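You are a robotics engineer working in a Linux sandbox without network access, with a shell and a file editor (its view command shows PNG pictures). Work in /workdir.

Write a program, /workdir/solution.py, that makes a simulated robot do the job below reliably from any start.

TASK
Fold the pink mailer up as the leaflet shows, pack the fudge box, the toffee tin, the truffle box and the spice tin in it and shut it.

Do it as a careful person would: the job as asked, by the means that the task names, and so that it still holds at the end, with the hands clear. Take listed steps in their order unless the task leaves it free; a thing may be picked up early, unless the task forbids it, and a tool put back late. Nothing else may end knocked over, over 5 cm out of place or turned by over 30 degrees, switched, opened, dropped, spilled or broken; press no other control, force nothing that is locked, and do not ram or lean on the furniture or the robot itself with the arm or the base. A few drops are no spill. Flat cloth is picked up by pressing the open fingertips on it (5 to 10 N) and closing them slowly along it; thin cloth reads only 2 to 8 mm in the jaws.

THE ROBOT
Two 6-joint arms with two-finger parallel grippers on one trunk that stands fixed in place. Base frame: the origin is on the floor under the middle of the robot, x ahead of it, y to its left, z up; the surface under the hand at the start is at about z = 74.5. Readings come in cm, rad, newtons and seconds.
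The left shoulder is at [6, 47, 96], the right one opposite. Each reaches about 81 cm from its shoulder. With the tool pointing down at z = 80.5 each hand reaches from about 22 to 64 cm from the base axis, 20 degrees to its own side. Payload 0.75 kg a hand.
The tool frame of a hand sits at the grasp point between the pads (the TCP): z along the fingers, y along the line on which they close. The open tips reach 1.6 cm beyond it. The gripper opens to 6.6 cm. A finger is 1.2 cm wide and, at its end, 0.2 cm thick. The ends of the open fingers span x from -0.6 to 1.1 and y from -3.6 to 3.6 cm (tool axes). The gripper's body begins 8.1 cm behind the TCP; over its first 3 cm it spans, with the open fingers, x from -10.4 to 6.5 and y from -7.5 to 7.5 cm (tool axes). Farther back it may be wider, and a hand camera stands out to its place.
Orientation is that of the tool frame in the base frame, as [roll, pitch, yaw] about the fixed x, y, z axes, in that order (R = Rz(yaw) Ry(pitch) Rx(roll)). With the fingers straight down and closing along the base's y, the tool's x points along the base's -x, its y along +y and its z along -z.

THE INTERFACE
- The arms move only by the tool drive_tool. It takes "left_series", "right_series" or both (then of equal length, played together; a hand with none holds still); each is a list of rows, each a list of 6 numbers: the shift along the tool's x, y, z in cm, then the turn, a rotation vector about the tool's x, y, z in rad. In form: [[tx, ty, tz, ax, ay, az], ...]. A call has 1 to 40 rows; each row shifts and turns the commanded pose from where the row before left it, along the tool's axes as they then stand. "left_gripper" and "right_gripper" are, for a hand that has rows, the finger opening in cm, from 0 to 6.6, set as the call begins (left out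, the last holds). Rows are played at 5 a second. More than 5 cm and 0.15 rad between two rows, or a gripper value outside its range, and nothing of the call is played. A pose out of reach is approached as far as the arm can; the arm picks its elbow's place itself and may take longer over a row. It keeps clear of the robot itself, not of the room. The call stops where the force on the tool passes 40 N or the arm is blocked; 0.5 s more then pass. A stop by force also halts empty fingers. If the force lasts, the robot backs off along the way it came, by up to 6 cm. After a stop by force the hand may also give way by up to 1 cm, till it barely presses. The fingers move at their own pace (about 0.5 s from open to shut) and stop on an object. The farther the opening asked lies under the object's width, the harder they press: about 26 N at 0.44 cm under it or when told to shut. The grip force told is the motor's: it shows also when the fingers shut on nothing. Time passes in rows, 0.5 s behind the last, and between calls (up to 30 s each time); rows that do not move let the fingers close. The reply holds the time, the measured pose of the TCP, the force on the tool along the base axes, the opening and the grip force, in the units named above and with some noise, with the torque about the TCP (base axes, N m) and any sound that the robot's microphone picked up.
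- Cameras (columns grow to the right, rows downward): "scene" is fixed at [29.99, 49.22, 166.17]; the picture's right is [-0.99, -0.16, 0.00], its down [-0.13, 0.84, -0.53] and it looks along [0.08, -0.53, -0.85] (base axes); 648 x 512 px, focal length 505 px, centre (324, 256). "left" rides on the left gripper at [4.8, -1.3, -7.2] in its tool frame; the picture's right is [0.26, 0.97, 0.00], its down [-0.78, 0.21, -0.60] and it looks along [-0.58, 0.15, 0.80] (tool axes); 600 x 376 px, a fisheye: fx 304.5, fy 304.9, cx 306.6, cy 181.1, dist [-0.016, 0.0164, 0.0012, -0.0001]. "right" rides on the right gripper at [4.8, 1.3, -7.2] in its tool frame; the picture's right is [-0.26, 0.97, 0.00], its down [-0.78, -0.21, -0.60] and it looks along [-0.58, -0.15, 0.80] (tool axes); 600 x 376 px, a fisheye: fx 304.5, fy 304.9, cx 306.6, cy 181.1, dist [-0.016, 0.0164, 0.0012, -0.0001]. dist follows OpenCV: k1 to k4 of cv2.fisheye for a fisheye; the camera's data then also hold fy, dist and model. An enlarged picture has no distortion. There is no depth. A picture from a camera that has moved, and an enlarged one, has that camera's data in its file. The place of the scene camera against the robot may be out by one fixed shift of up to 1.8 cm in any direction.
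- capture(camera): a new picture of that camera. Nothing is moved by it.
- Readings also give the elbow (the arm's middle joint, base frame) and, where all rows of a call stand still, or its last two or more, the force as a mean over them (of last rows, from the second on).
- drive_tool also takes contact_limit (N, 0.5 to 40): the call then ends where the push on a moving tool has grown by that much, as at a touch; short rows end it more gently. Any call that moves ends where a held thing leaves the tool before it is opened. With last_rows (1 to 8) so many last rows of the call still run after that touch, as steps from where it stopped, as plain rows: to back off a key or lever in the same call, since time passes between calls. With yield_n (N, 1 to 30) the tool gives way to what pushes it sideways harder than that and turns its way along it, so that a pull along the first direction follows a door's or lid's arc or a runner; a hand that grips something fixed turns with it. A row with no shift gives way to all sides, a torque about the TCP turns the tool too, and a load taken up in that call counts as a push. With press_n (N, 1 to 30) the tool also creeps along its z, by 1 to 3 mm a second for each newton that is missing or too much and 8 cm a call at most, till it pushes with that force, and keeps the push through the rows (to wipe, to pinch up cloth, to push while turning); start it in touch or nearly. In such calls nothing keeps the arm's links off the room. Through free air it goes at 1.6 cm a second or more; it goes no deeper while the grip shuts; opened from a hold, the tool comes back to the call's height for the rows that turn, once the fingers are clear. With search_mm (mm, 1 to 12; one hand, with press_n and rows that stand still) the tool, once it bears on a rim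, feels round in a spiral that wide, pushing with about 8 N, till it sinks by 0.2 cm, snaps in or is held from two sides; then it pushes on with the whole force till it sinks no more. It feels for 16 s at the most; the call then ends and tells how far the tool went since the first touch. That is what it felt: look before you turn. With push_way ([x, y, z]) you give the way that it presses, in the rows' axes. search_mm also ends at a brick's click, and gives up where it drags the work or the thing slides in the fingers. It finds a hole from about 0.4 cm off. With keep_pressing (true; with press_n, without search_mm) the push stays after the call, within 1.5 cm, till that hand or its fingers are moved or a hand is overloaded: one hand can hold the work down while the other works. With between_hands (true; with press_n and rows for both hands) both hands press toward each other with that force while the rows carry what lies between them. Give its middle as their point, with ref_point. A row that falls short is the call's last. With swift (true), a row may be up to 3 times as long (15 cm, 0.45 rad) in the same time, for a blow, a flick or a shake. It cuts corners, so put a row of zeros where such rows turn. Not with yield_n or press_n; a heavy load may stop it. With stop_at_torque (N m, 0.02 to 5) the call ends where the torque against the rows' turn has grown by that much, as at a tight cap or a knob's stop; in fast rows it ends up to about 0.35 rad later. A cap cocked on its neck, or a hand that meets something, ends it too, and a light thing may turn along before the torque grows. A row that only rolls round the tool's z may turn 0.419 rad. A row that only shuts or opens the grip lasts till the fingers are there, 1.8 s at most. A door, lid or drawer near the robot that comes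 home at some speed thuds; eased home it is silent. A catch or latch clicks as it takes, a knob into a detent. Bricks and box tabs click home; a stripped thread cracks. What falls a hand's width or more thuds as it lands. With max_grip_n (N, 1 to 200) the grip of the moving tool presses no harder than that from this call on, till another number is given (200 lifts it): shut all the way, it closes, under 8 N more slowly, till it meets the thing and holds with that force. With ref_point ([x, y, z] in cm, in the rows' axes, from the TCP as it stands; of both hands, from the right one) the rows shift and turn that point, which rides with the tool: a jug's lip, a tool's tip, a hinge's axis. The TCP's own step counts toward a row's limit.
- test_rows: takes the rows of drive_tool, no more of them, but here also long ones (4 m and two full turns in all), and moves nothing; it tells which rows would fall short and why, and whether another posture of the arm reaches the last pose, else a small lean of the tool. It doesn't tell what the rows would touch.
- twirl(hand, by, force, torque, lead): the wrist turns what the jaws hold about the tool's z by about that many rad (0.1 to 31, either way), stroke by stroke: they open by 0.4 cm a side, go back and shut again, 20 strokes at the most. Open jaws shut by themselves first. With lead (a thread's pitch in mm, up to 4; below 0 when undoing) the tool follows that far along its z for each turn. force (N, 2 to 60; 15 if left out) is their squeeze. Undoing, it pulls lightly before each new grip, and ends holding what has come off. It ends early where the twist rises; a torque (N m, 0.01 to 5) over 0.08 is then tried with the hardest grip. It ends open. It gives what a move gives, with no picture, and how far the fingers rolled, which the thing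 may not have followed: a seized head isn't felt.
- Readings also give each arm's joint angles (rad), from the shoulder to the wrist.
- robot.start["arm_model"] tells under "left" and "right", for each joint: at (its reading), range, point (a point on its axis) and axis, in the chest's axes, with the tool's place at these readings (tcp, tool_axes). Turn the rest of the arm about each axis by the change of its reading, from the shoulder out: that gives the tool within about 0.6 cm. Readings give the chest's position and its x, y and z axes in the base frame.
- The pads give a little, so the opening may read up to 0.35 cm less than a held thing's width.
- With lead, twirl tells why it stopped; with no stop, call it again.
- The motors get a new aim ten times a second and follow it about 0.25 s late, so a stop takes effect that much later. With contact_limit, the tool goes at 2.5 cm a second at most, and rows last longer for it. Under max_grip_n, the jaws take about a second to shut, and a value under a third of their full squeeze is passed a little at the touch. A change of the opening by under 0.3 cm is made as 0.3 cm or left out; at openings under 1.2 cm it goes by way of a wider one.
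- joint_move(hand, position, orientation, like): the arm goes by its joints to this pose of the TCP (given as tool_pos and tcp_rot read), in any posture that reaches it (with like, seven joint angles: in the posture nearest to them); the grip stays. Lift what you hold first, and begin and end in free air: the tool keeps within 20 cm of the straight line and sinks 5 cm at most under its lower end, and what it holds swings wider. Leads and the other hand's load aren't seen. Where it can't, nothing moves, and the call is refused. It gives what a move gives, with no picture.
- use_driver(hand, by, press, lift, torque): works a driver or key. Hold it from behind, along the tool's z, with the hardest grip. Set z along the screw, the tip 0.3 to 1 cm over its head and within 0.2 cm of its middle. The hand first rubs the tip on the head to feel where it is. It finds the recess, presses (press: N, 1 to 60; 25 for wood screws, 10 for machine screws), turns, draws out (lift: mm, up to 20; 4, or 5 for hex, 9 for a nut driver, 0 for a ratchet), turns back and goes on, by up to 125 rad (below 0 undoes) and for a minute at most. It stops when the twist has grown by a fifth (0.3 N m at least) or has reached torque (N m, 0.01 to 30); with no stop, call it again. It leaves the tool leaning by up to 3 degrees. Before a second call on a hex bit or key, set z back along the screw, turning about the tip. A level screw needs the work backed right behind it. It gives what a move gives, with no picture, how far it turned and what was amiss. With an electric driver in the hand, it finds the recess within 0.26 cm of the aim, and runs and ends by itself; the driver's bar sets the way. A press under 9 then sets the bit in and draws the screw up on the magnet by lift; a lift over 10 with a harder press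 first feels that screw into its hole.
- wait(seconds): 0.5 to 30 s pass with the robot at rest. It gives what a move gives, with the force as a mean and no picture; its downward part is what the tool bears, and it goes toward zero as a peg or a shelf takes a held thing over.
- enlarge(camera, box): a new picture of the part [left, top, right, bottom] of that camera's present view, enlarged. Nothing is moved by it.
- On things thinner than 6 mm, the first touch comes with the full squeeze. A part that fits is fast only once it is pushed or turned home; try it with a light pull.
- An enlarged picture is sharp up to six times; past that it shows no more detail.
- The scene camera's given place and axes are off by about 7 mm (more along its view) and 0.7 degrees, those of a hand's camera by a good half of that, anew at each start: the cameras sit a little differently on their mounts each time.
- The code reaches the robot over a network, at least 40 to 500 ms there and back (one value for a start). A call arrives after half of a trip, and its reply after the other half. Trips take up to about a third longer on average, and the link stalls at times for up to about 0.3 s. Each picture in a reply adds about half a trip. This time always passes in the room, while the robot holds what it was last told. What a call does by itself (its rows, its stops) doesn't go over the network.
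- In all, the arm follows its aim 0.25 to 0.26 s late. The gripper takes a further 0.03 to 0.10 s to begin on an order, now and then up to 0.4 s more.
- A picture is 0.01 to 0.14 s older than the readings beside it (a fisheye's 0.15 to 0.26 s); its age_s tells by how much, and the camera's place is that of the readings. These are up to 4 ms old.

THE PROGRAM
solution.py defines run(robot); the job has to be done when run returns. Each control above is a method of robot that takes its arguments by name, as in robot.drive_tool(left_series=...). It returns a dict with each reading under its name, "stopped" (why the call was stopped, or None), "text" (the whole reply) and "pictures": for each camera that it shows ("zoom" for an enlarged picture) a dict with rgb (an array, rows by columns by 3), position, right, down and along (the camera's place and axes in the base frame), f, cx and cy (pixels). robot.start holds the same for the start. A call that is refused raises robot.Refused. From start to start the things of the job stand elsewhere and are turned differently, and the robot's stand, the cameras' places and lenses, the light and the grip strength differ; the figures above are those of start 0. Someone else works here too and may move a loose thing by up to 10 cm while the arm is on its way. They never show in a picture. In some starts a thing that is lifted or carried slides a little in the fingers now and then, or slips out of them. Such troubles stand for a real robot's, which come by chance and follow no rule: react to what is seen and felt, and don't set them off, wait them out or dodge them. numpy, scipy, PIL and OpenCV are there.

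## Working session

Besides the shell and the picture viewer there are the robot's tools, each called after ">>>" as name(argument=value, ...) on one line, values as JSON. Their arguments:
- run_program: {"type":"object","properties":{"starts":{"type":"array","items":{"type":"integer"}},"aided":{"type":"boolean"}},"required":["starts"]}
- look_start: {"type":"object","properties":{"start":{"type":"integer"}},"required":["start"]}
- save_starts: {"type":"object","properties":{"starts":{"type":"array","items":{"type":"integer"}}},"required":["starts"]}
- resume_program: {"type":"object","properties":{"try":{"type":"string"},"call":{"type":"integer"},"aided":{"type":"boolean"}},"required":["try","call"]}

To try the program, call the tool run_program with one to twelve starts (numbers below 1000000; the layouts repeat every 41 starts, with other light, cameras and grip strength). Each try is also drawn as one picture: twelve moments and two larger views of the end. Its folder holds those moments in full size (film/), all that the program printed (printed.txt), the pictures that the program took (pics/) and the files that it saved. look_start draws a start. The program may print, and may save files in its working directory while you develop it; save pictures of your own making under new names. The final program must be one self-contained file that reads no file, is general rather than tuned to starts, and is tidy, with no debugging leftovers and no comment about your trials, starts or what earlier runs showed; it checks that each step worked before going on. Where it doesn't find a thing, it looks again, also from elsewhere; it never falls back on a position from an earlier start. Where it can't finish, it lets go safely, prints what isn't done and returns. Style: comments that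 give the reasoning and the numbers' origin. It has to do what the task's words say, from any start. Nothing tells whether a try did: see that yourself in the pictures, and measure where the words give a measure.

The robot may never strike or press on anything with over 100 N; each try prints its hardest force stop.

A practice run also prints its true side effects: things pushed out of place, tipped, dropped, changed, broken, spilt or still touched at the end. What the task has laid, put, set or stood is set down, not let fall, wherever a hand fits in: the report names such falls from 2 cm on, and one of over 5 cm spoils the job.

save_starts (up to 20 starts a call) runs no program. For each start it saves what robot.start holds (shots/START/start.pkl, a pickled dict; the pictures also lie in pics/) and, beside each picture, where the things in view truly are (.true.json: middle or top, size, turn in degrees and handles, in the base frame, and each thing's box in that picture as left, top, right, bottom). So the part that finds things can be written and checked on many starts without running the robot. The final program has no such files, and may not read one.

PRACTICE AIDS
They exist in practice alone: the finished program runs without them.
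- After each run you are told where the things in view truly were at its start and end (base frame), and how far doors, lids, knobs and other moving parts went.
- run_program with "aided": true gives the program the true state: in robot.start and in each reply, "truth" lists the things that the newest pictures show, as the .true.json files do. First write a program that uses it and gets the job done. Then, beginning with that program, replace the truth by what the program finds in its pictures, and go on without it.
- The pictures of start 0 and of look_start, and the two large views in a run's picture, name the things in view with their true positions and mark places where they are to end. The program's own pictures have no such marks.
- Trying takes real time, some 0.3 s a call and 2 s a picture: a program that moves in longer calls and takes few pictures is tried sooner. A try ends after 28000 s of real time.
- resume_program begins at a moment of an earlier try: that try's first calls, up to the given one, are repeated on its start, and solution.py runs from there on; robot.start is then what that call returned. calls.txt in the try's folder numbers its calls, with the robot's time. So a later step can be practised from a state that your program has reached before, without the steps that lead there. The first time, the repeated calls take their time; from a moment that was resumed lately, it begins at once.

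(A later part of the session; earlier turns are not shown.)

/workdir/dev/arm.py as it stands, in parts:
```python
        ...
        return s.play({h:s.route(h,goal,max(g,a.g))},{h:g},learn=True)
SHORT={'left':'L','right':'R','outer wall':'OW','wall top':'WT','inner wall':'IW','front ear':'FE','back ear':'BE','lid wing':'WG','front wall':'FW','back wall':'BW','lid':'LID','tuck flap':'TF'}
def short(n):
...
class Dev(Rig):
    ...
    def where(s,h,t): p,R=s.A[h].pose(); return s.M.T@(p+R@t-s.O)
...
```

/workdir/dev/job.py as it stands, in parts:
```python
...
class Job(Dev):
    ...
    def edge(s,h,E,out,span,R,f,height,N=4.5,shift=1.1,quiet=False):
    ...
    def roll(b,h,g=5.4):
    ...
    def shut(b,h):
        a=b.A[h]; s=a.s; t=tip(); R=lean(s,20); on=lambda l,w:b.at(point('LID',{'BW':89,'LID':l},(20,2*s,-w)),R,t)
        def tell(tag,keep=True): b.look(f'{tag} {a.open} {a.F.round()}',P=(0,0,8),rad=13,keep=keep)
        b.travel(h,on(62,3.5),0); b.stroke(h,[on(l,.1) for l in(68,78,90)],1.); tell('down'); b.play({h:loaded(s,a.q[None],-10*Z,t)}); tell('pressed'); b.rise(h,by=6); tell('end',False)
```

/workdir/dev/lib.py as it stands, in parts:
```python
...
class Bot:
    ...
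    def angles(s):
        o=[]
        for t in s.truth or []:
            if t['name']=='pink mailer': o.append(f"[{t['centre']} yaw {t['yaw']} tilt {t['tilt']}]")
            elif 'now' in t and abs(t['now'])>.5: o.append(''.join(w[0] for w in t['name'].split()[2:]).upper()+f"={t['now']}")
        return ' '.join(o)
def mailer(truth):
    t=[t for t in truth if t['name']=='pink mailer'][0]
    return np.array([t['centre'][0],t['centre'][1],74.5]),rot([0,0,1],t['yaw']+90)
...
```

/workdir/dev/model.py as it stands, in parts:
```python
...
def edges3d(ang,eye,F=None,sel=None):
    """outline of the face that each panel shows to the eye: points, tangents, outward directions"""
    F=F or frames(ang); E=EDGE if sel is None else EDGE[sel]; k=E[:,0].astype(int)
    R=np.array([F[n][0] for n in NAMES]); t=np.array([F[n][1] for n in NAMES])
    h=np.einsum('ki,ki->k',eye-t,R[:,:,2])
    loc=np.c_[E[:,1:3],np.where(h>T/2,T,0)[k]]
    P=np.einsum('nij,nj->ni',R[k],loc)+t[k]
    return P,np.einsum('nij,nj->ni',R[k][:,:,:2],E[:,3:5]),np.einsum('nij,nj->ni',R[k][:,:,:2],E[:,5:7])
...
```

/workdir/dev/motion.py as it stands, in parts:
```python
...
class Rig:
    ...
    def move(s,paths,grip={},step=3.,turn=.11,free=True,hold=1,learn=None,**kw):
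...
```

View /workdir/pics/a.png

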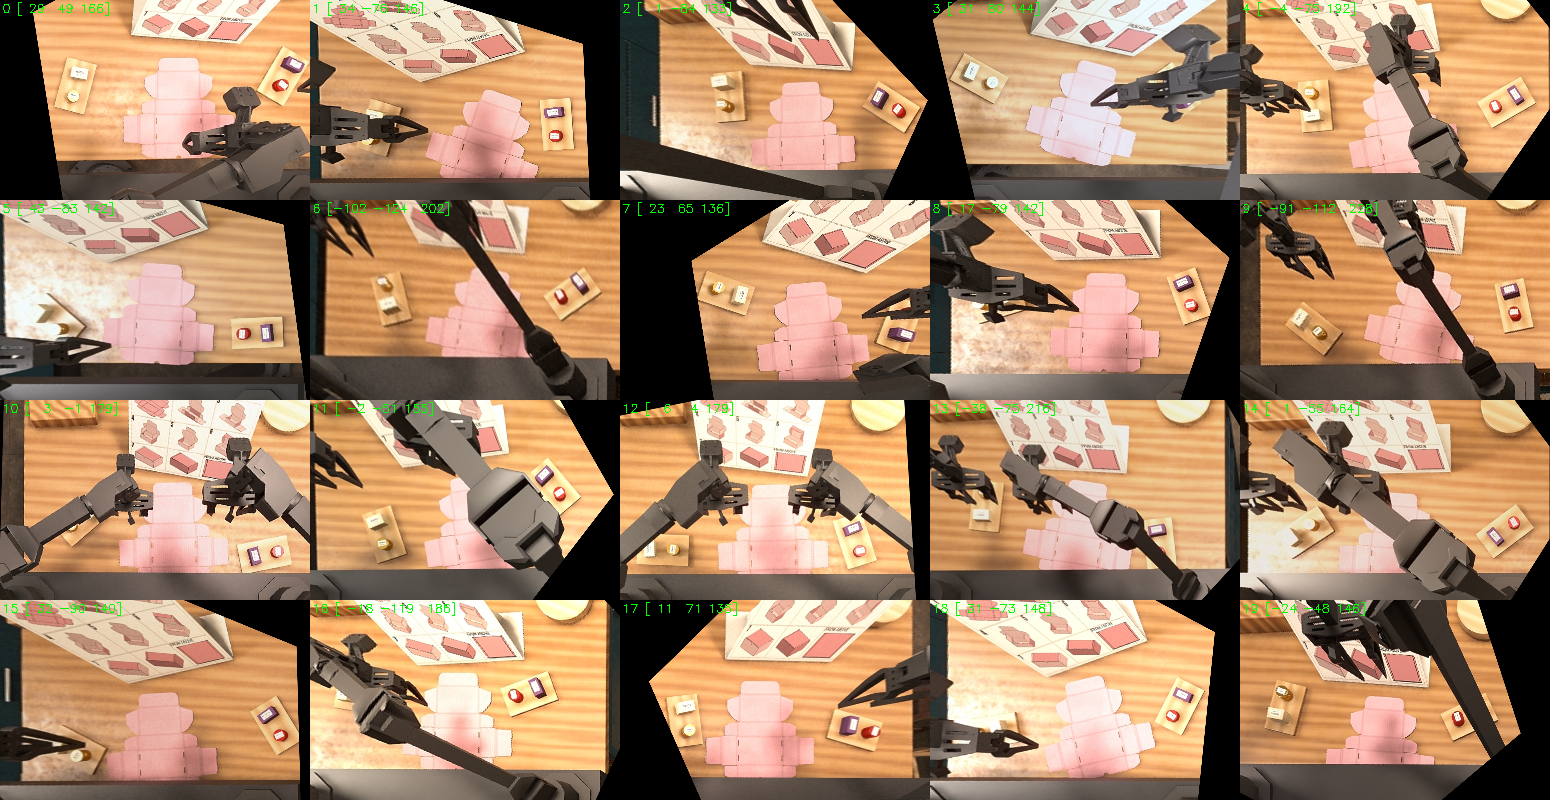

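```bash
mkdir -p /workdir/src; cd /workdir
cat > src/1_geometry.py <<'EOF'
"""Folds the pink mailer, packs the two boxes and the two tins in it and shuts it.

The mailer is kept as a model of hinged panels that is fitted to the hand cameras' pictures after
every move. Each move is laid out in the mailer's own frame, checked in the pictures and done again
if it has not taken. Lengths are in cm, forces in N, joints in rad and all other angles in degrees.
"""
import itertools
import re

import cv2
import numpy as np
from scipy.ndimage import map_coordinates
from scipy.spatial import cKDTree
from scipy.spatial.transform import Rotation

X, Y, Z = np.eye(3)
TABLE = 74.5
SLAB_FACE, SLAB_BOTTOM, SLAB_TOP = 17.35, 76.0, 81.3    # the plate that the arms stand on
DOWN = np.diag([-1.0, 1.0, -1.0])                       # fingers down, closing along y
OPEN = 6.6


class Setback(Exception):
    """A move could not be carried through; the hands withdraw and it may be done again."""


class GiveUp(Exception):
    """The job cannot be finished."""


# ---------------------------------------------------------------------------------- geometry

def unit(vector):
    return np.asarray(vector, float) / np.linalg.norm(vector)


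def rot(axis, degrees):
    x, y, z = unit(axis)
    cross, angle = np.array([[0, -z, y], [z, 0, -x], [-y, x, 0]]), np.radians(degrees)
    return np.eye(3) + np.sin(angle) * cross + (1 - np.cos(angle)) * cross @ cross


def spin(axis, angle):
    """Rotations about the axis 0, 1 or 2 by an array of angles in rad."""
    out, i, j = np.zeros(np.shape(angle) + (3, 3)), (axis + 1) % 3, (axis + 2) % 3
    out[..., axis, axis] = 1
    out[..., i, i] = out[..., j, j] = np.cos(angle)
    out[..., j, i], out[..., i, j] = np.sin(angle), -np.sin(angle)
    return out


def rotvec(matrix):
    return Rotation.from_matrix(matrix).as_rotvec()


def matrix_of(vector):
    return Rotation.from_rotvec(vector).as_matrix()


def tool_axes(z, y):
    """Tool axes with the fingers along z, closing as nearly along y as may be."""
    z = unit(z)
    y = unit(y - z * (z @ y))
    return np.c_[np.cross(y, z), y, z]


def pieces(start, end, step, turn):
    """Number of equal pieces, none longer than step or turning more than turn, between two poses."""
    length = np.linalg.norm(end[0] - start[0]) / step
    return max(1, int(np.ceil(max(length, np.linalg.norm(rotvec(start[1].T @ end[1])) / turn))))


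def between(start, end, count):
    """Positions and axes of count poses that lead evenly from start to end."""
    share = np.arange(1, count + 1)[:, None] / count
    return start[0] + share * (end[0] - start[0]), start[1] @ matrix_of(share * rotvec(start[1].T @ end[1]))


def twists(axes, points=None):
    """Motions as rows (velocity of the origin, spin): shifts along the axes or turns about them."""
    axes = np.atleast_2d(axes)
    return np.c_[axes, 0 * axes] if points is None else np.c_[np.cross(points, axes), axes]


def edge_points(outline, step):
    """Points along a closed outline with the direction of their edge."""
    points, directions = [], []
    for a, b in zip(outline, np.roll(outline, -1, 0)):
        count = max(1, round(np.linalg.norm(b - a) / step))
        points += [a + (b - a) * (i + 0.5) / count for i in range(count)]
        directions += [unit(b - a)] * count
    return np.array(points), np.array(directions)


# -------------------------------------------------------------------------------------- arms

# From the robot's arm model. The third of its seven joints stays at zero, which leaves six.
UPPER_ARM, ELBOW_BEND, FOREARM, WRIST_TO_TCP = 30.585, 0.196, 30.0, 19.98
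JOINT_LOW = np.array([-3.05, -1.82, ELBOW_BEND + 0.15, -3.05, 0.12, -3.05])   # short of a straight elbow or wrist
JOINT_HIGH = np.array([3.05, 1.22, 3.11, 3.05, 2.2, 3.05])
JOINT_STIFFNESS = np.array([160, 200, 200, 50, 150, 8.0])   # N m per rad, measured by pressing on the table


def shoulder(side):
    return np.array([6.0, 47.0 * side, 96.0])


def chain(side, q):
    """Tool position, tool axes, elbow, wrist and the six joint axes at the joint angles q (..., 6)."""
    base = spin(2, q[..., 0])
    fore = base @ spin(1, q[..., 1] + q[..., 2])
    rolled = fore @ spin(2, q[..., 3])
    tool = rolled @ spin(1, q[..., 4]) @ spin(2, q[..., 5])
    elbow = shoulder(side) + UPPER_ARM * (base @ spin(1, q[..., 1] + ELBOW_BEND))[..., 2]
    wrist = elbow + FOREARM * fore[..., 2]
    axes = [base[..., 2], base[..., 1], base[..., 1], fore[..., 2], rolled[..., 1], tool[..., 2]]
    return wrist + WRIST_TO_TCP * tool[..., 2], tool, elbow, wrist, np.stack(axes, -2)


def pose_of(side, q):
    return chain(side, q)[:2]


def joint_twists(side, q):
    _, _, elbow, wrist, axes = chain(side, q)
    return twists(axes, np.array([shoulder(side), shoulder(side), elbow, wrist, wrist, wrist]))


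def joints_for(side, position, axes):
    """Joint angles, elbow up, for tool poses (..., 3) and (..., 3, 3)."""
    reach = position - WRIST_TO_TCP * axes[..., 2] - shoulder(side)
    out, bearing = np.hypot(reach[..., 0], reach[..., 1]), np.arctan2(reach[..., 1], reach[..., 0])
    cosine = (out ** 2 + reach[..., 2] ** 2 - UPPER_ARM ** 2 - FOREARM ** 2) / (2 * UPPER_ARM * FOREARM)
    elbow = np.arccos(np.clip(cosine, -1, 1))
    upper = np.arctan2(out, reach[..., 2]) - np.arctan2(FOREARM * np.sin(elbow), UPPER_ARM + FOREARM * np.cos(elbow))
    wrist = np.swapaxes(spin(2, bearing) @ spin(1, upper + elbow), -1, -2) @ axes
    return np.stack([bearing, upper - ELBOW_BEND, elbow + ELBOW_BEND, np.arctan2(wrist[..., 1, 2], wrist[..., 0, 2]),
                     np.arccos(np.clip(wrist[..., 2, 2], -1, 1)), np.arctan2(wrist[..., 2, 1], -wrist[..., 2, 0])], -1)


def joint_margin(q):
    return np.minimum(q - JOINT_LOW, JOINT_HIGH - q).min(-1)


def loaded(side, q, force, point):
    """Aims at which the soft joints, held at q (n, 6), press with the tool point with these forces."""
    def place(angles):
        position, axes = pose_of(side, angles)
        return position + axes @ point

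    metres_per_rad = (place(q[:, None] + 1e-5 * np.eye(6)) - place(q)[:, None]) * 1e3
    return q + (metres_per_rad * np.broadcast_to(force, (len(q), 3))[:, None]).sum(2) / JOINT_STIFFNESS


def tip(finger=0, opening=0.0):
    """Tool point at the end of the finger on the +y (1) or -y (-1) side, or of both when shut."""
    return np.array([0.25, finger * (opening / 2 + 0.06), 1.6])


def lean(side, tilt, bearing=90, roll=0):
    """Tool axes for a hand that leans by tilt: to the given side at bearing 90, toward -x at 0."""
    return rot(Z, side * (90 - bearing)) @ rot(X, -side * tilt) @ DOWN @ rot(Z, side * roll)


def hand_balls(side, opening):
    """The hand as balls (x, y, z, radius) in tool axes; the sizes are read off its pictures."""
    finger = ((1.2, (0.2,), 0.35, 0.45), (2.4, (-0.45, 0.6), 0.7, 0.55), (3.6, (-0.9, 0.8), 1.0, 0.7),
              (5.0, (-1.4, 1.0), 1.35, 0.9), (6.8, (-2, 0, 1.6), 1.7, 1.05), (8.3, (-1, 1), 1.7, 1.1))
    fingers = [(x, sign * (opening / 2 + y), 1.6 - back, radius)
               for sign in (1, -1) for back, xs, y, radius in finger for x in xs]
    rail = [(x, y, -8.7, 1.6) for x in (-0.8, 0.8) for y in np.linspace(-6.4, 6.4, 7)]
    bracket = [(-9.3, -0.8, -11.3, 2.3), (-9.3, 0.8, -11.3, 2.3), (-7.6, 0, -12.7, 2.5), (-4.5, 0, -12.2, 1.6)]
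    camera = [(5.3, -1.3 * side, -8, 1.5), (3.3, -side, -9, 1.2)]
    return np.array(fingers + rail + bracket + camera + [(0, 0, -12, 3.3), (0, 0, -16, 3.3), (0, 0, -20, 3.6)])


def arm_balls(side, q, opening):
    """Centres (n, balls, 3) and radii of the balls of hand and forearm at the joint angles q (n, 6)."""
    position, axes, elbow, wrist, _ = chain(side, q)
    hand = hand_balls(side, opening)
    forearm = wrist[:, None] + np.linspace(0.15, 1, 6)[:, None] * (elbow - wrist)[:, None]
    centres = position[:, None] + hand[:, :3] @ np.swapaxes(axes, 1, 2)
    return np.concatenate([centres, forearm], 1), np.r_[hand[:, 3], np.full(6, 4.0)]


def ball_gap(centres, radii, others, other_radii):
    """Least gap between each of n sets of balls (n, a, 3) and the set others (b, 3)."""
    middle = others.mean(0)
    a, b = (centres - middle).astype(np.float32), (others - middle).astype(np.float32)
    distance = np.sqrt(np.maximum((a ** 2).sum(-1)[..., None] + (b ** 2).sum(-1) - 2 * a @ b.T, 0))
    return ((distance - other_radii).min(-1) - radii).min(-1)


# ------------------------------------------------------------------------------- the mailer

# The flat blank, measured in pictures from above. Its frame lies in the middle of the floor's
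# underside: u toward the lid, v to the left, w up. A panel has a parent, a point of its crease,
# the direction in which it extends from the crease, and an outline; it folds upward.
CARD = 0.3
HALF_DEPTH, WALL_HEIGHT, LID_LENGTH = 5.65, 5.85, 10.92
LID_ROOT = HALF_DEPTH + WALL_HEIGHT
FLAP_ROOT = LID_ROOT + LID_LENGTH


def on_side(side, part):
    return ('left ' if side > 0 else 'right ') + part


def cut_blank():
    def mirrored(outline):
        return [(u, -v) for u, v in outline[::-1]]

    ear = [(6.0, 9.0), (11.27, 9.0), (11.09, 11.77), (9.69, 14.23), (6.4, 14.23), (6.0, 13.83)]
    middle = {
        'floor': (None, 0, 0, [(5.65, 9.3), (-5.65, 9.3)]),
        'front': ('floor', -HALF_DEPTH, -1, [(-5.65, 9), (-11.48, 9), (-11.48, 1.05), (-10.74, 0.74), (-10.43, 0.01)]),
        'back': ('floor', HALF_DEPTH, 1, [(11.5, 9.0), (5.65, 9.0)]),
        'lid': ('back', LID_ROOT, 1, [(22.42, 8.15), (11.5, 8.15)]),
        'flap': ('lid', FLAP_ROOT, 1, [(27.65, 5.6), (27.48, 6.4), (27, 7.1), (26.3, 7.57), (25.5, 7.73), (22.42, 7.73)])}
    lateral = {
        'outer': ('floor', 9.3, [(-5.65, 9.3), (5.65, 9.3), (5.82, 9.9), (5.82, 15.1), (-5.82, 15.1), (-5.82, 9.9)]),
        'top': ('outer', 15.1, [(-5.4, 15.1), (5.4, 15.1), (5.37, 15.8), (-5.37, 15.8)]),
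        'inner': ('top', 15.8, [(-5.37, 15.8), (5.37, 15.8), (5.08, 21.35), (-5.08, 21.35)]),
        'back ear': ('back', 9.0, ear),
        'front ear': ('front', 9.0, [(-u, v) for u, v in ear[::-1]]),
        'wing': ('lid', 8.15, [(11.75, 8.15), (21.75, 8.15), (20.08, 13.05), (16.4, 13.05), (15.0, 12.25),
                               (13.8, 11.4), (12.9, 10.57), (12.25, 9.75), (11.85, 8.93)])}
    panels = {name: (parent, u * X, way * X, np.array(half + mirrored(half)))
              for name, (parent, u, way, half) in middle.items()}
    for side, (name, (parent, v, outline)) in itertools.product((1, -1), lateral.items()):
        panels[on_side(side, name)] = (on_side(side, parent) if parent in lateral else parent, side * v * Y, side * Y,
                                       np.array(outline if side > 0 else mirrored(outline)))
    return panels


PANELS = cut_blank()
NAMES = list(PANELS)
CREASES = NAMES[1:]
PARENT = [NAMES.index(PANELS[name][0] or name) for name in NAMES]
CREASE_POINT = np.array([PANELS[name][1] + CARD / 2 * Z for name in NAMES])
CREASE_AXIS = np.array([np.cross(PANELS[name][2], Z) for name in NAMES])
PANEL_BOX = np.array([[PANELS[name][3].min(0), PANELS[name][3].max(0)] for name in NAMES])
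SLOTS = [np.array([(1.8, 8.42), (4.16, 8.42), (4.16, 8.89), (1.8, 8.89)]) * (a, b) for a in (1, -1) for b in (1, -1)]


def ancestry():
    """[i, j] tells whether the panel i turns with the crease of the panel j."""
    moves = np.eye(len(NAMES), dtype=bool)
    for i, parent in enumerate(PARENT):
        moves[i] |= moves[parent]
    return moves


def blank_chart():
    """The number of the panel (-1 for none) under each square millimetre of the flat blank."""
    chart = np.full((600, 600), -1, np.int32)
    for i, name in enumerate(NAMES):
        cv2.fillPoly(chart, [np.round(PANELS[name][3][:, ::-1] * 10 + 300).astype(np.int32)], i)
    return chart


MOVES_WITH, CHART = ancestry(), blank_chart()


def panel_at(points):
    cells = np.clip(np.nan_to_num(points[..., :2]) * 10 + 300.5, 0, 599).astype(int)
    return CHART[cells[..., 0], cells[..., 1]]


def blank_edges():
    """Samples of all outlines: panel, point, direction, outward direction, and crease (0 if cut)."""
    columns = []
    loops = [(i, PANELS[name][3], 1) for i, name in enumerate(NAMES)] + [(0, slot, -1) for slot in SLOTS]
    for i, outline, sense in loops:
        points, along = edge_points(outline, 0.5)
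        outward = along[:, ::-1] * (1, -1) * sense * np.sign(cv2.contourArea(outline.astype(np.float32), True))
        beyond = panel_at(points + 0.15 * outward)
        joined = (np.take(PARENT, beyond) == i) | (beyond == PARENT[i])
        crease = np.where((beyond >= 0) & joined & (sense > 0), np.maximum(beyond, i), 0)
        tabs = (np.abs(points[:, 1]) > 21.3) & (np.abs(np.abs(points[:, 0]) - 3) < 1.1)
        columns.append([part[~tabs] for part in (np.full(len(points), i), points, along, outward, crease)])
    return [np.concatenate(part) for part in zip(*columns)]


EDGE_PANEL, EDGE_POINT, EDGE_ALONG, EDGE_OUT, EDGE_CREASE = blank_edges()


def panel_frames(angles):
    """Axes and origins that take each panel from the flat blank to its place in the mailer's frame."""
    turns = matrix_of(CREASE_AXIS * np.radians([angles.get(name, 0.0) for name in NAMES])[:, None])
    shifts = CREASE_POINT - np.einsum('kij,kj->ki', turns, CREASE_POINT)
    for i in range(1, len(NAMES)):
        shifts[i] = shifts[PARENT[i]] + turns[PARENT[i]] @ shifts[i]
        turns[i] = turns[PARENT[i]] @ turns[i]
    return turns, shifts


def card_point(panel, angles, point):
    """Where a point given on the flat blank comes to lie when the creases stand at these angles."""
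    turns, shifts = panel_frames(angles)
    return turns[NAMES.index(panel)] @ np.array(point, float) + shifts[NAMES.index(panel)]


class Mailer:
    """Place, heading and crease angles of the mailer."""

    def __init__(self, x, y, yaw, angles=()):
        self.origin, self.yaw, self.axes = np.array([x, y, TABLE]), yaw, rot(Z, yaw)
        self.angles = {**dict.fromkeys(CREASES, 0.0), **dict(angles)}

    def vector(self):
        return np.r_[self.origin[:2], self.yaw, [self.angles[name] for name in CREASES]]

    @staticmethod
    def from_vector(vector):
        return Mailer(*vector[:3], zip(CREASES, vector[3:]))

    def folded(self, angles):
        return Mailer(*self.origin[:2], self.yaw, {**self.angles, **angles})

    def frames(self):
        turns, shifts = panel_frames(self.angles)
        return self.axes @ turns, self.origin + shifts @ self.axes.T

    def to_base(self, points):
        return self.origin + np.asarray(points, float) @ self.axes.T

    def tool_pose(self, points, axes, tips):
        """Poses in the base frame that put the tool points tips at points of the mailer's frame."""
        return self.to_base(points - np.einsum('...ij,...j->...i', axes, tips)), self.axes @ axes

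    def rim(self):
        """Points along the panels' outlines, on their undersides."""
        turns, shifts = self.frames()
        return np.einsum('nij,nj->ni', turns[EDGE_PANEL, :, :2], EDGE_POINT) + shifts[EDGE_PANEL]

    def gap(self, points):
        """Distance of points from the nearest panel, each taken as its bounding rectangle."""
        least = np.full(points.shape[:-1], 99.0)
        for name, turn, shift, (low, high) in zip(NAMES, *self.frames(), PANEL_BOX):
            local = (points - shift) @ turn
            beside = np.maximum(np.maximum(low - local[..., :2], local[..., :2] - high), 0)
            if name.endswith('wing'):       # its rear corner is cut away
                beside[..., 0] = np.maximum(beside[..., 0], 0.7 * (np.abs(local[..., 1]) - local[..., 0] + 2.5))
            least = np.minimum(least, np.sqrt((beside ** 2).sum(-1) + (local[..., 2] - CARD / 2) ** 2) - CARD / 2)
        return least


EOF
cat > tools/build.sh <<'EOF'
#!/bin/bash
cd /workdir; cat src/[0-9]_*.py > final.py
EOF
chmod +x tools/build.sh; tools/build.sh; tools/py - <<'EOF'
import sys; sys.path[:0]=['/workdir','/workdir/dev']
import final as f, pickle, numpy as np, arm as A
print(len(f.EDGE_PANEL),(f.EDGE_CREASE>0).sum(),np.bincount(f.EDGE_CREASE))
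w=0
for k in range(20):
    d=pickle.load(open(f'/workdir/shots/{k}/start.pkl','rb'))
    for h,s in(('left',1),('right',-1)):
        q=f.joints_for(s,np.array(d[h+'_tool_pos']),f.Rotation.from_euler('xyz',d[h+'_tcp_rot']).as_matrix()); j=np.array(d[h+'_joint angles'])
        if k==0: print(q,j)
        w=max(w,np.abs(np.abs(q[[1,4]])-np.abs(j[[1,5]])).max())
    if k<3: print(d['chest position'],{a:np.round(b,3) for a,b in d['pictures']['left'].items() if a in('f','fy','cx','cy','dist')})
print(w); a={'back':40,'lid':20,'left wing':50}; print(f.card_point('left wing',a,(18,12,0)),A.frames({'BW':40,'LID':20,'LWG':50})['LWG'][0]@[18,12,0]+A.frames({'BW':40,'LID':20,'LWG':50})['LWG'][1])
print(list(d.keys()),list(d['pictures']['left'].keys()))
EOF
```

```text
1158 704 [454  73  73  66  62  46  43  42  22  22  40  46  43  42  22  22  40]
[-1.07  0.4   1.03 -0.    1.73 -1.07] [1.07 0.4  0.   1.03 0.   1.73 1.07]
[0.48 0.21 1.42 0.   1.53 0.48] [0.48 0.21 0.   1.42 0.   1.53 0.47]
[-0.01, 0.01, 96.0] {'f': np.float64(304.5), 'cx': np.float64(306.6), 'cy': np.float64(181.1), 'fy': np.float64(304.9), 'dist': array([-0.02,  0.02,  0.  , -0.  ])}
[0.02, 0.01, 96.0] {'f': np.float64(304.5), 'cx': np.float64(306.6), 'cy': np.float64(181.1), 'fy': np.float64(304.9), 'dist': array([-0.02,  0.02,  0.  , -0.  ])}
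[0.0, 0.0, 96.0] {'f': np.float64(304.5), 'cx': np.float64(306.6), 'cy': np.float64(181.1), 'fy': np.float64(304.9), 'dist': array([-0.02,  0.02,  0.  , -0.  ])}
0.002447754327959961
[10.91 10.74 10.97] [10.91 10.74 10.97]
['stopped', 'text', 'clock', 'left_tool_pos', 'left_tcp_rot', 'left_wrist_force', 'left_torque', 'left_opening', 'left_gripper_force', 'left_joint angles', 'left_elbow', 'right_tool_pos', 'right_tcp_rot', 'right_wrist_force', 'right_torque', 'right_opening', 'right_gripper_force', 'right_joint angles', 'right_elbow', 'chest position', 'chest axes', 'pictures', 'arm_model'] ['position', 'right', 'down', 'along', 'f', 'cx', 'cy', 'fy', 'dist', 'model', 'age_s', 'rgb']
```

```bash
cd /workdir; ls; ls src dev tools; cat tools/build.sh; cat src/1_geometry.py
```

```text
dev
final.py
pics
runs
shots
solution.py
src
start0
tools
dev:
__pycache__
arm.py
cal33.pkl
cal35.pkl
calfit11.pkl
calfit3.pkl
grip.pkl
job.py
lib.py
lid_p4.py
model.py
motion.py
ops.py
plan.py
probe.pkl
states
stiff.pkl

src:
1_geometry.py

tools:
build.sh
cal1.py
cal2.py
dry.py
dry0.py
mont.py
py
top.py
ut.py
#!/bin/bash
cd /workdir; cat src/[0-9]_*.py > final.py
"""Folds the pink mailer, packs the two boxes and the two tins in it and shuts it.

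The mailer is kept as a model of hinged panels that is fitted to the hand cameras' pictures after
every move. Each move is laid out in the mailer's own frame, checked in the pictures and done again
if it has not taken. Lengths are in cm, forces in N, joints in rad and all other angles in degrees.
"""
import itertools
import re

import cv2
import numpy as np
from scipy.ndimage import map_coordinates
from scipy.spatial import cKDTree
from scipy.spatial.transform import Rotation

X, Y, Z = np.eye(3)
TABLE = 74.5
SLAB_FACE, SLAB_BOTTOM, SLAB_TOP = 17.35, 76.0, 81.3    # the plate that the arms stand on
DOWN = np.diag([-1.0, 1.0, -1.0])                       # fingers down, closing along y
OPEN = 6.6


class Setback(Exception):
    """A move could not be carried through; the hands withdraw and it may be done again."""


class GiveUp(Exception):
    """The job cannot be finished."""


# ---------------------------------------------------------------------------------- geometry

def unit(vector):
    return np.asarray(vector, float) / np.linalg.norm(vector)


def rot(axis, degrees):
    x, y, z = unit(axis)
    cross, angle = np.array([[0, -z, y], [z, 0, -x], [-y, x, 0]]), np.radians(degrees)
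    return np.eye(3) + np.sin(angle) * cross + (1 - np.cos(angle)) * cross @ cross


def spin(axis, angle):
    """Rotations about the axis 0, 1 or 2 by an array of angles in rad."""
    out, i, j = np.zeros(np.shape(angle) + (3, 3)), (axis + 1) % 3, (axis + 2) % 3
    out[..., axis, axis] = 1
    out[..., i, i] = out[..., j, j] = np.cos(angle)
    out[..., j, i], out[..., i, j] = np.sin(angle), -np.sin(angle)
    return out


def rotvec(matrix):
    return Rotation.from_matrix(matrix).as_rotvec()


def matrix_of(vector):
    return Rotation.from_rotvec(vector).as_matrix()


def tool_axes(z, y):
    """Tool axes with the fingers along z, closing as nearly along y as may be."""
    z = unit(z)
    y = unit(y - z * (z @ y))
    return np.c_[np.cross(y, z), y, z]


def pieces(start, end, step, turn):
    """Number of equal pieces, none longer than step or turning more than turn, between two poses."""
    length = np.linalg.norm(end[0] - start[0]) / step
    return max(1, int(np.ceil(max(length, np.linalg.norm(rotvec(start[1].T @ end[1])) / turn))))


def between(start, end, count):
    """Positions and axes of count poses that lead evenly from start to end."""
    share = np.arange(1, count + 1)[:, None] / count
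    return start[0] + share * (end[0] - start[0]), start[1] @ matrix_of(share * rotvec(start[1].T @ end[1]))


def twists(axes, points=None):
    """Motions as rows (velocity of the origin, spin): shifts along the axes or turns about them."""
    axes = np.atleast_2d(axes)
    return np.c_[axes, 0 * axes] if points is None else np.c_[np.cross(points, axes), axes]


def edge_points(outline, step):
    """Points along a closed outline with the direction of their edge."""
    points, directions = [], []
    for a, b in zip(outline, np.roll(outline, -1, 0)):
        count = max(1, round(np.linalg.norm(b - a) / step))
        points += [a + (b - a) * (i + 0.5) / count for i in range(count)]
        directions += [unit(b - a)] * count
    return np.array(points), np.array(directions)


# -------------------------------------------------------------------------------------- arms

# From the robot's arm model. The third of its seven joints stays at zero, which leaves six.
UPPER_ARM, ELBOW_BEND, FOREARM, WRIST_TO_TCP = 30.585, 0.196, 30.0, 19.98
JOINT_LOW = np.array([-3.05, -1.82, ELBOW_BEND + 0.15, -3.05, 0.12, -3.05])   # short of a straight elbow or wrist
JOINT_HIGH = np.array([3.05, 1.22, 3.11, 3.05, 2.2, 3.05])
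JOINT_STIFFNESS = np.array([160, 200, 200, 50, 150, 8.0])   # N m per rad, measured by pressing on the table


def shoulder(side):
    return np.array([6.0, 47.0 * side, 96.0])


def chain(side, q):
    """Tool position, tool axes, elbow, wrist and the six joint axes at the joint angles q (..., 6)."""
    base = spin(2, q[..., 0])
    fore = base @ spin(1, q[..., 1] + q[..., 2])
    rolled = fore @ spin(2, q[..., 3])
    tool = rolled @ spin(1, q[..., 4]) @ spin(2, q[..., 5])
    elbow = shoulder(side) + UPPER_ARM * (base @ spin(1, q[..., 1] + ELBOW_BEND))[..., 2]
    wrist = elbow + FOREARM * fore[..., 2]
    axes = [base[..., 2], base[..., 1], base[..., 1], fore[..., 2], rolled[..., 1], tool[..., 2]]
    return wrist + WRIST_TO_TCP * tool[..., 2], tool, elbow, wrist, np.stack(axes, -2)


def pose_of(side, q):
    return chain(side, q)[:2]


def joint_twists(side, q):
    _, _, elbow, wrist, axes = chain(side, q)
    return twists(axes, np.array([shoulder(side), shoulder(side), elbow, wrist, wrist, wrist]))


def joints_for(side, position, axes):
    """Joint angles, elbow up, for tool poses (..., 3) and (..., 3, 3)."""
    reach = position - WRIST_TO_TCP * axes[..., 2] - shoulder(side)
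    out, bearing = np.hypot(reach[..., 0], reach[..., 1]), np.arctan2(reach[..., 1], reach[..., 0])
    cosine = (out ** 2 + reach[..., 2] ** 2 - UPPER_ARM ** 2 - FOREARM ** 2) / (2 * UPPER_ARM * FOREARM)
    elbow = np.arccos(np.clip(cosine, -1, 1))
    upper = np.arctan2(out, reach[..., 2]) - np.arctan2(FOREARM * np.sin(elbow), UPPER_ARM + FOREARM * np.cos(elbow))
    wrist = np.swapaxes(spin(2, bearing) @ spin(1, upper + elbow), -1, -2) @ axes
    return np.stack([bearing, upper - ELBOW_BEND, elbow + ELBOW_BEND, np.arctan2(wrist[..., 1, 2], wrist[..., 0, 2]),
                     np.arccos(np.clip(wrist[..., 2, 2], -1, 1)), np.arctan2(wrist[..., 2, 1], -wrist[..., 2, 0])], -1)


def joint_margin(q):
    return np.minimum(q - JOINT_LOW, JOINT_HIGH - q).min(-1)


def loaded(side, q, force, point):
    """Aims at which the soft joints, held at q (n, 6), press with the tool point with these forces."""
    def place(angles):
        position, axes = pose_of(side, angles)
        return position + axes @ point

    metres_per_rad = (place(q[:, None] + 1e-5 * np.eye(6)) - place(q)[:, None]) * 1e3
    return q + (metres_per_rad * np.broadcast_to(force, (len(q), 3))[:, None]).sum(2) / JOINT_STIFFNESS


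def tip(finger=0, opening=0.0):
    """Tool point at the end of the finger on the +y (1) or -y (-1) side, or of both when shut."""
    return np.array([0.25, finger * (opening / 2 + 0.06), 1.6])


def lean(side, tilt, bearing=90, roll=0):
    """Tool axes for a hand that leans by tilt: to the given side at bearing 90, toward -x at 0."""
    return rot(Z, side * (90 - bearing)) @ rot(X, -side * tilt) @ DOWN @ rot(Z, side * roll)


def hand_balls(side, opening):
    """The hand as balls (x, y, z, radius) in tool axes; the sizes are read off its pictures."""
    finger = ((1.2, (0.2,), 0.35, 0.45), (2.4, (-0.45, 0.6), 0.7, 0.55), (3.6, (-0.9, 0.8), 1.0, 0.7),
              (5.0, (-1.4, 1.0), 1.35, 0.9), (6.8, (-2, 0, 1.6), 1.7, 1.05), (8.3, (-1, 1), 1.7, 1.1))
    fingers = [(x, sign * (opening / 2 + y), 1.6 - back, radius)
               for sign in (1, -1) for back, xs, y, radius in finger for x in xs]
    rail = [(x, y, -8.7, 1.6) for x in (-0.8, 0.8) for y in np.linspace(-6.4, 6.4, 7)]
    bracket = [(-9.3, -0.8, -11.3, 2.3), (-9.3, 0.8, -11.3, 2.3), (-7.6, 0, -12.7, 2.5), (-4.5, 0, -12.2, 1.6)]
    camera = [(5.3, -1.3 * side, -8, 1.5), (3.3, -side, -9, 1.2)]
    return np.array(fingers + rail + bracket + camera + [(0, 0, -12, 3.3), (0, 0, -16, 3.3), (0, 0, -20, 3.6)])


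def arm_balls(side, q, opening):
    """Centres (n, balls, 3) and radii of the balls of hand and forearm at the joint angles q (n, 6)."""
    position, axes, elbow, wrist, _ = chain(side, q)
    hand = hand_balls(side, opening)
    forearm = wrist[:, None] + np.linspace(0.15, 1, 6)[:, None] * (elbow - wrist)[:, None]
    centres = position[:, None] + hand[:, :3] @ np.swapaxes(axes, 1, 2)
    return np.concatenate([centres, forearm], 1), np.r_[hand[:, 3], np.full(6, 4.0)]


def ball_gap(centres, radii, others, other_radii):
    """Least gap between each of n sets of balls (n, a, 3) and the set others (b, 3)."""
    middle = others.mean(0)
    a, b = (centres - middle).astype(np.float32), (others - middle).astype(np.float32)
    distance = np.sqrt(np.maximum((a ** 2).sum(-1)[..., None] + (b ** 2).sum(-1) - 2 * a @ b.T, 0))
    return ((distance - other_radii).min(-1) - radii).min(-1)


# ------------------------------------------------------------------------------- the mailer

# The flat blank, measured in pictures from above. Its frame lies in the middle of the floor's
# underside: u toward the lid, v to the left, w up. A panel has a parent, a point of its crease,
# the direction in which it extends from the crease, and an outline; it folds upward.
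CARD = 0.3
HALF_DEPTH, WALL_HEIGHT, LID_LENGTH = 5.65, 5.85, 10.92
LID_ROOT = HALF_DEPTH + WALL_HEIGHT
FLAP_ROOT = LID_ROOT + LID_LENGTH


def on_side(side, part):
    return ('left ' if side > 0 else 'right ') + part


def cut_blank():
    def mirrored(outline):
        return [(u, -v) for u, v in outline[::-1]]

    ear = [(6.0, 9.0), (11.27, 9.0), (11.09, 11.77), (9.69, 14.23), (6.4, 14.23), (6.0, 13.83)]
    middle = {
        'floor': (None, 0, 0, [(5.65, 9.3), (-5.65, 9.3)]),
        'front': ('floor', -HALF_DEPTH, -1, [(-5.65, 9), (-11.48, 9), (-11.48, 1.05), (-10.74, 0.74), (-10.43, 0.01)]),
        'back': ('floor', HALF_DEPTH, 1, [(11.5, 9.0), (5.65, 9.0)]),
        'lid': ('back', LID_ROOT, 1, [(22.42, 8.15), (11.5, 8.15)]),
        'flap': ('lid', FLAP_ROOT, 1, [(27.65, 5.6), (27.48, 6.4), (27, 7.1), (26.3, 7.57), (25.5, 7.73), (22.42, 7.73)])}
    lateral = {
        'outer': ('floor', 9.3, [(-5.65, 9.3), (5.65, 9.3), (5.82, 9.9), (5.82, 15.1), (-5.82, 15.1), (-5.82, 9.9)]),
        'top': ('outer', 15.1, [(-5.4, 15.1), (5.4, 15.1), (5.37, 15.8), (-5.37, 15.8)]),
        'inner': ('top', 15.8, [(-5.37, 15.8), (5.37, 15.8), (5.08, 21.35), (-5.08, 21.35)]),
        'back ear': ('back', 9.0, ear),
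        'front ear': ('front', 9.0, [(-u, v) for u, v in ear[::-1]]),
        'wing': ('lid', 8.15, [(11.75, 8.15), (21.75, 8.15), (20.08, 13.05), (16.4, 13.05), (15.0, 12.25),
                               (13.8, 11.4), (12.9, 10.57), (12.25, 9.75), (11.85, 8.93)])}
    panels = {name: (parent, u * X, way * X, np.array(half + mirrored(half)))
              for name, (parent, u, way, half) in middle.items()}
    for side, (name, (parent, v, outline)) in itertools.product((1, -1), lateral.items()):
        panels[on_side(side, name)] = (on_side(side, parent) if parent in lateral else parent, side * v * Y, side * Y,
                                       np.array(outline if side > 0 else mirrored(outline)))
    return panels


PANELS = cut_blank()
NAMES = list(PANELS)
CREASES = NAMES[1:]
PARENT = [NAMES.index(PANELS[name][0] or name) for name in NAMES]
CREASE_POINT = np.array([PANELS[name][1] + CARD / 2 * Z for name in NAMES])
CREASE_AXIS = np.array([np.cross(PANELS[name][2], Z) for name in NAMES])
PANEL_BOX = np.array([[PANELS[name][3].min(0), PANELS[name][3].max(0)] for name in NAMES])
SLOTS = [np.array([(1.8, 8.42), (4.16, 8.42), (4.16, 8.89), (1.8, 8.89)]) * (a, b) for a in (1, -1) for b in (1, -1)]


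def ancestry():
    """[i, j] tells whether the panel i turns with the crease of the panel j."""
    moves = np.eye(len(NAMES), dtype=bool)
    for i, parent in enumerate(PARENT):
        moves[i] |= moves[parent]
    return moves


def blank_chart():
    """The number of the panel (-1 for none) under each square millimetre of the flat blank."""
    chart = np.full((600, 600), -1, np.int32)
    for i, name in enumerate(NAMES):
        cv2.fillPoly(chart, [np.round(PANELS[name][3][:, ::-1] * 10 + 300).astype(np.int32)], i)
    return chart


MOVES_WITH, CHART = ancestry(), blank_chart()


def panel_at(points):
    cells = np.clip(np.nan_to_num(points[..., :2]) * 10 + 300.5, 0, 599).astype(int)
    return CHART[cells[..., 0], cells[..., 1]]


def blank_edges():
    """Samples of all outlines: panel, point, direction, outward direction, and crease (0 if cut)."""
    columns = []
    loops = [(i, PANELS[name][3], 1) for i, name in enumerate(NAMES)] + [(0, slot, -1) for slot in SLOTS]
    for i, outline, sense in loops:
        points, along = edge_points(outline, 0.5)
        outward = along[:, ::-1] * (1, -1) * sense * np.sign(cv2.contourArea(outline.astype(np.float32), True))
        beyond = panel_at(points + 0.15 * outward)
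        joined = (np.take(PARENT, beyond) == i) | (beyond == PARENT[i])
        crease = np.where((beyond >= 0) & joined & (sense > 0), np.maximum(beyond, i), 0)
        tabs = (np.abs(points[:, 1]) > 21.3) & (np.abs(np.abs(points[:, 0]) - 3) < 1.1)
        columns.append([part[~tabs] for part in (np.full(len(points), i), points, along, outward, crease)])
    return [np.concatenate(part) for part in zip(*columns)]


EDGE_PANEL, EDGE_POINT, EDGE_ALONG, EDGE_OUT, EDGE_CREASE = blank_edges()


def panel_frames(angles):
    """Axes and origins that take each panel from the flat blank to its place in the mailer's frame."""
    turns = matrix_of(CREASE_AXIS * np.radians([angles.get(name, 0.0) for name in NAMES])[:, None])
    shifts = CREASE_POINT - np.einsum('kij,kj->ki', turns, CREASE_POINT)
    for i in range(1, len(NAMES)):
        shifts[i] = shifts[PARENT[i]] + turns[PARENT[i]] @ shifts[i]
        turns[i] = turns[PARENT[i]] @ turns[i]
    return turns, shifts


def card_point(panel, angles, point):
    """Where a point given on the flat blank comes to lie when the creases stand at these angles."""
    turns, shifts = panel_frames(angles)
    return turns[NAMES.index(panel)] @ np.array(point, float) + shifts[NAMES.index(panel)]


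class Mailer:
    """Place, heading and crease angles of the mailer."""

    def __init__(self, x, y, yaw, angles=()):
        self.origin, self.yaw, self.axes = np.array([x, y, TABLE]), yaw, rot(Z, yaw)
        self.angles = {**dict.fromkeys(CREASES, 0.0), **dict(angles)}

    def vector(self):
        return np.r_[self.origin[:2], self.yaw, [self.angles[name] for name in CREASES]]

    @staticmethod
    def from_vector(vector):
        return Mailer(*vector[:3], zip(CREASES, vector[3:]))

    def folded(self, angles):
        return Mailer(*self.origin[:2], self.yaw, {**self.angles, **angles})

    def frames(self):
        turns, shifts = panel_frames(self.angles)
        return self.axes @ turns, self.origin + shifts @ self.axes.T

    def to_base(self, points):
        return self.origin + np.asarray(points, float) @ self.axes.T

    def tool_pose(self, points, axes, tips):
        """Poses in the base frame that put the tool points tips at points of the mailer's frame."""
        return self.to_base(points - np.einsum('...ij,...j->...i', axes, tips)), self.axes @ axes

    def rim(self):
        """Points along the panels' outlines, on their undersides."""
        turns, shifts = self.frames()
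        return np.einsum('nij,nj->ni', turns[EDGE_PANEL, :, :2], EDGE_POINT) + shifts[EDGE_PANEL]

    def gap(self, points):
        """Distance of points from the nearest panel, each taken as its bounding rectangle."""
        least = np.full(points.shape[:-1], 99.0)
        for name, turn, shift, (low, high) in zip(NAMES, *self.frames(), PANEL_BOX):
            local = (points - shift) @ turn
            beside = np.maximum(np.maximum(low - local[..., :2], local[..., :2] - high), 0)
            if name.endswith('wing'):       # its rear corner is cut away
                beside[..., 0] = np.maximum(beside[..., 0], 0.7 * (np.abs(local[..., 1]) - local[..., 0] + 2.5))
            least = np.minimum(least, np.sqrt((beside ** 2).sum(-1) + (local[..., 2] - CARD / 2) ** 2) - CARD / 2)
        return least
```

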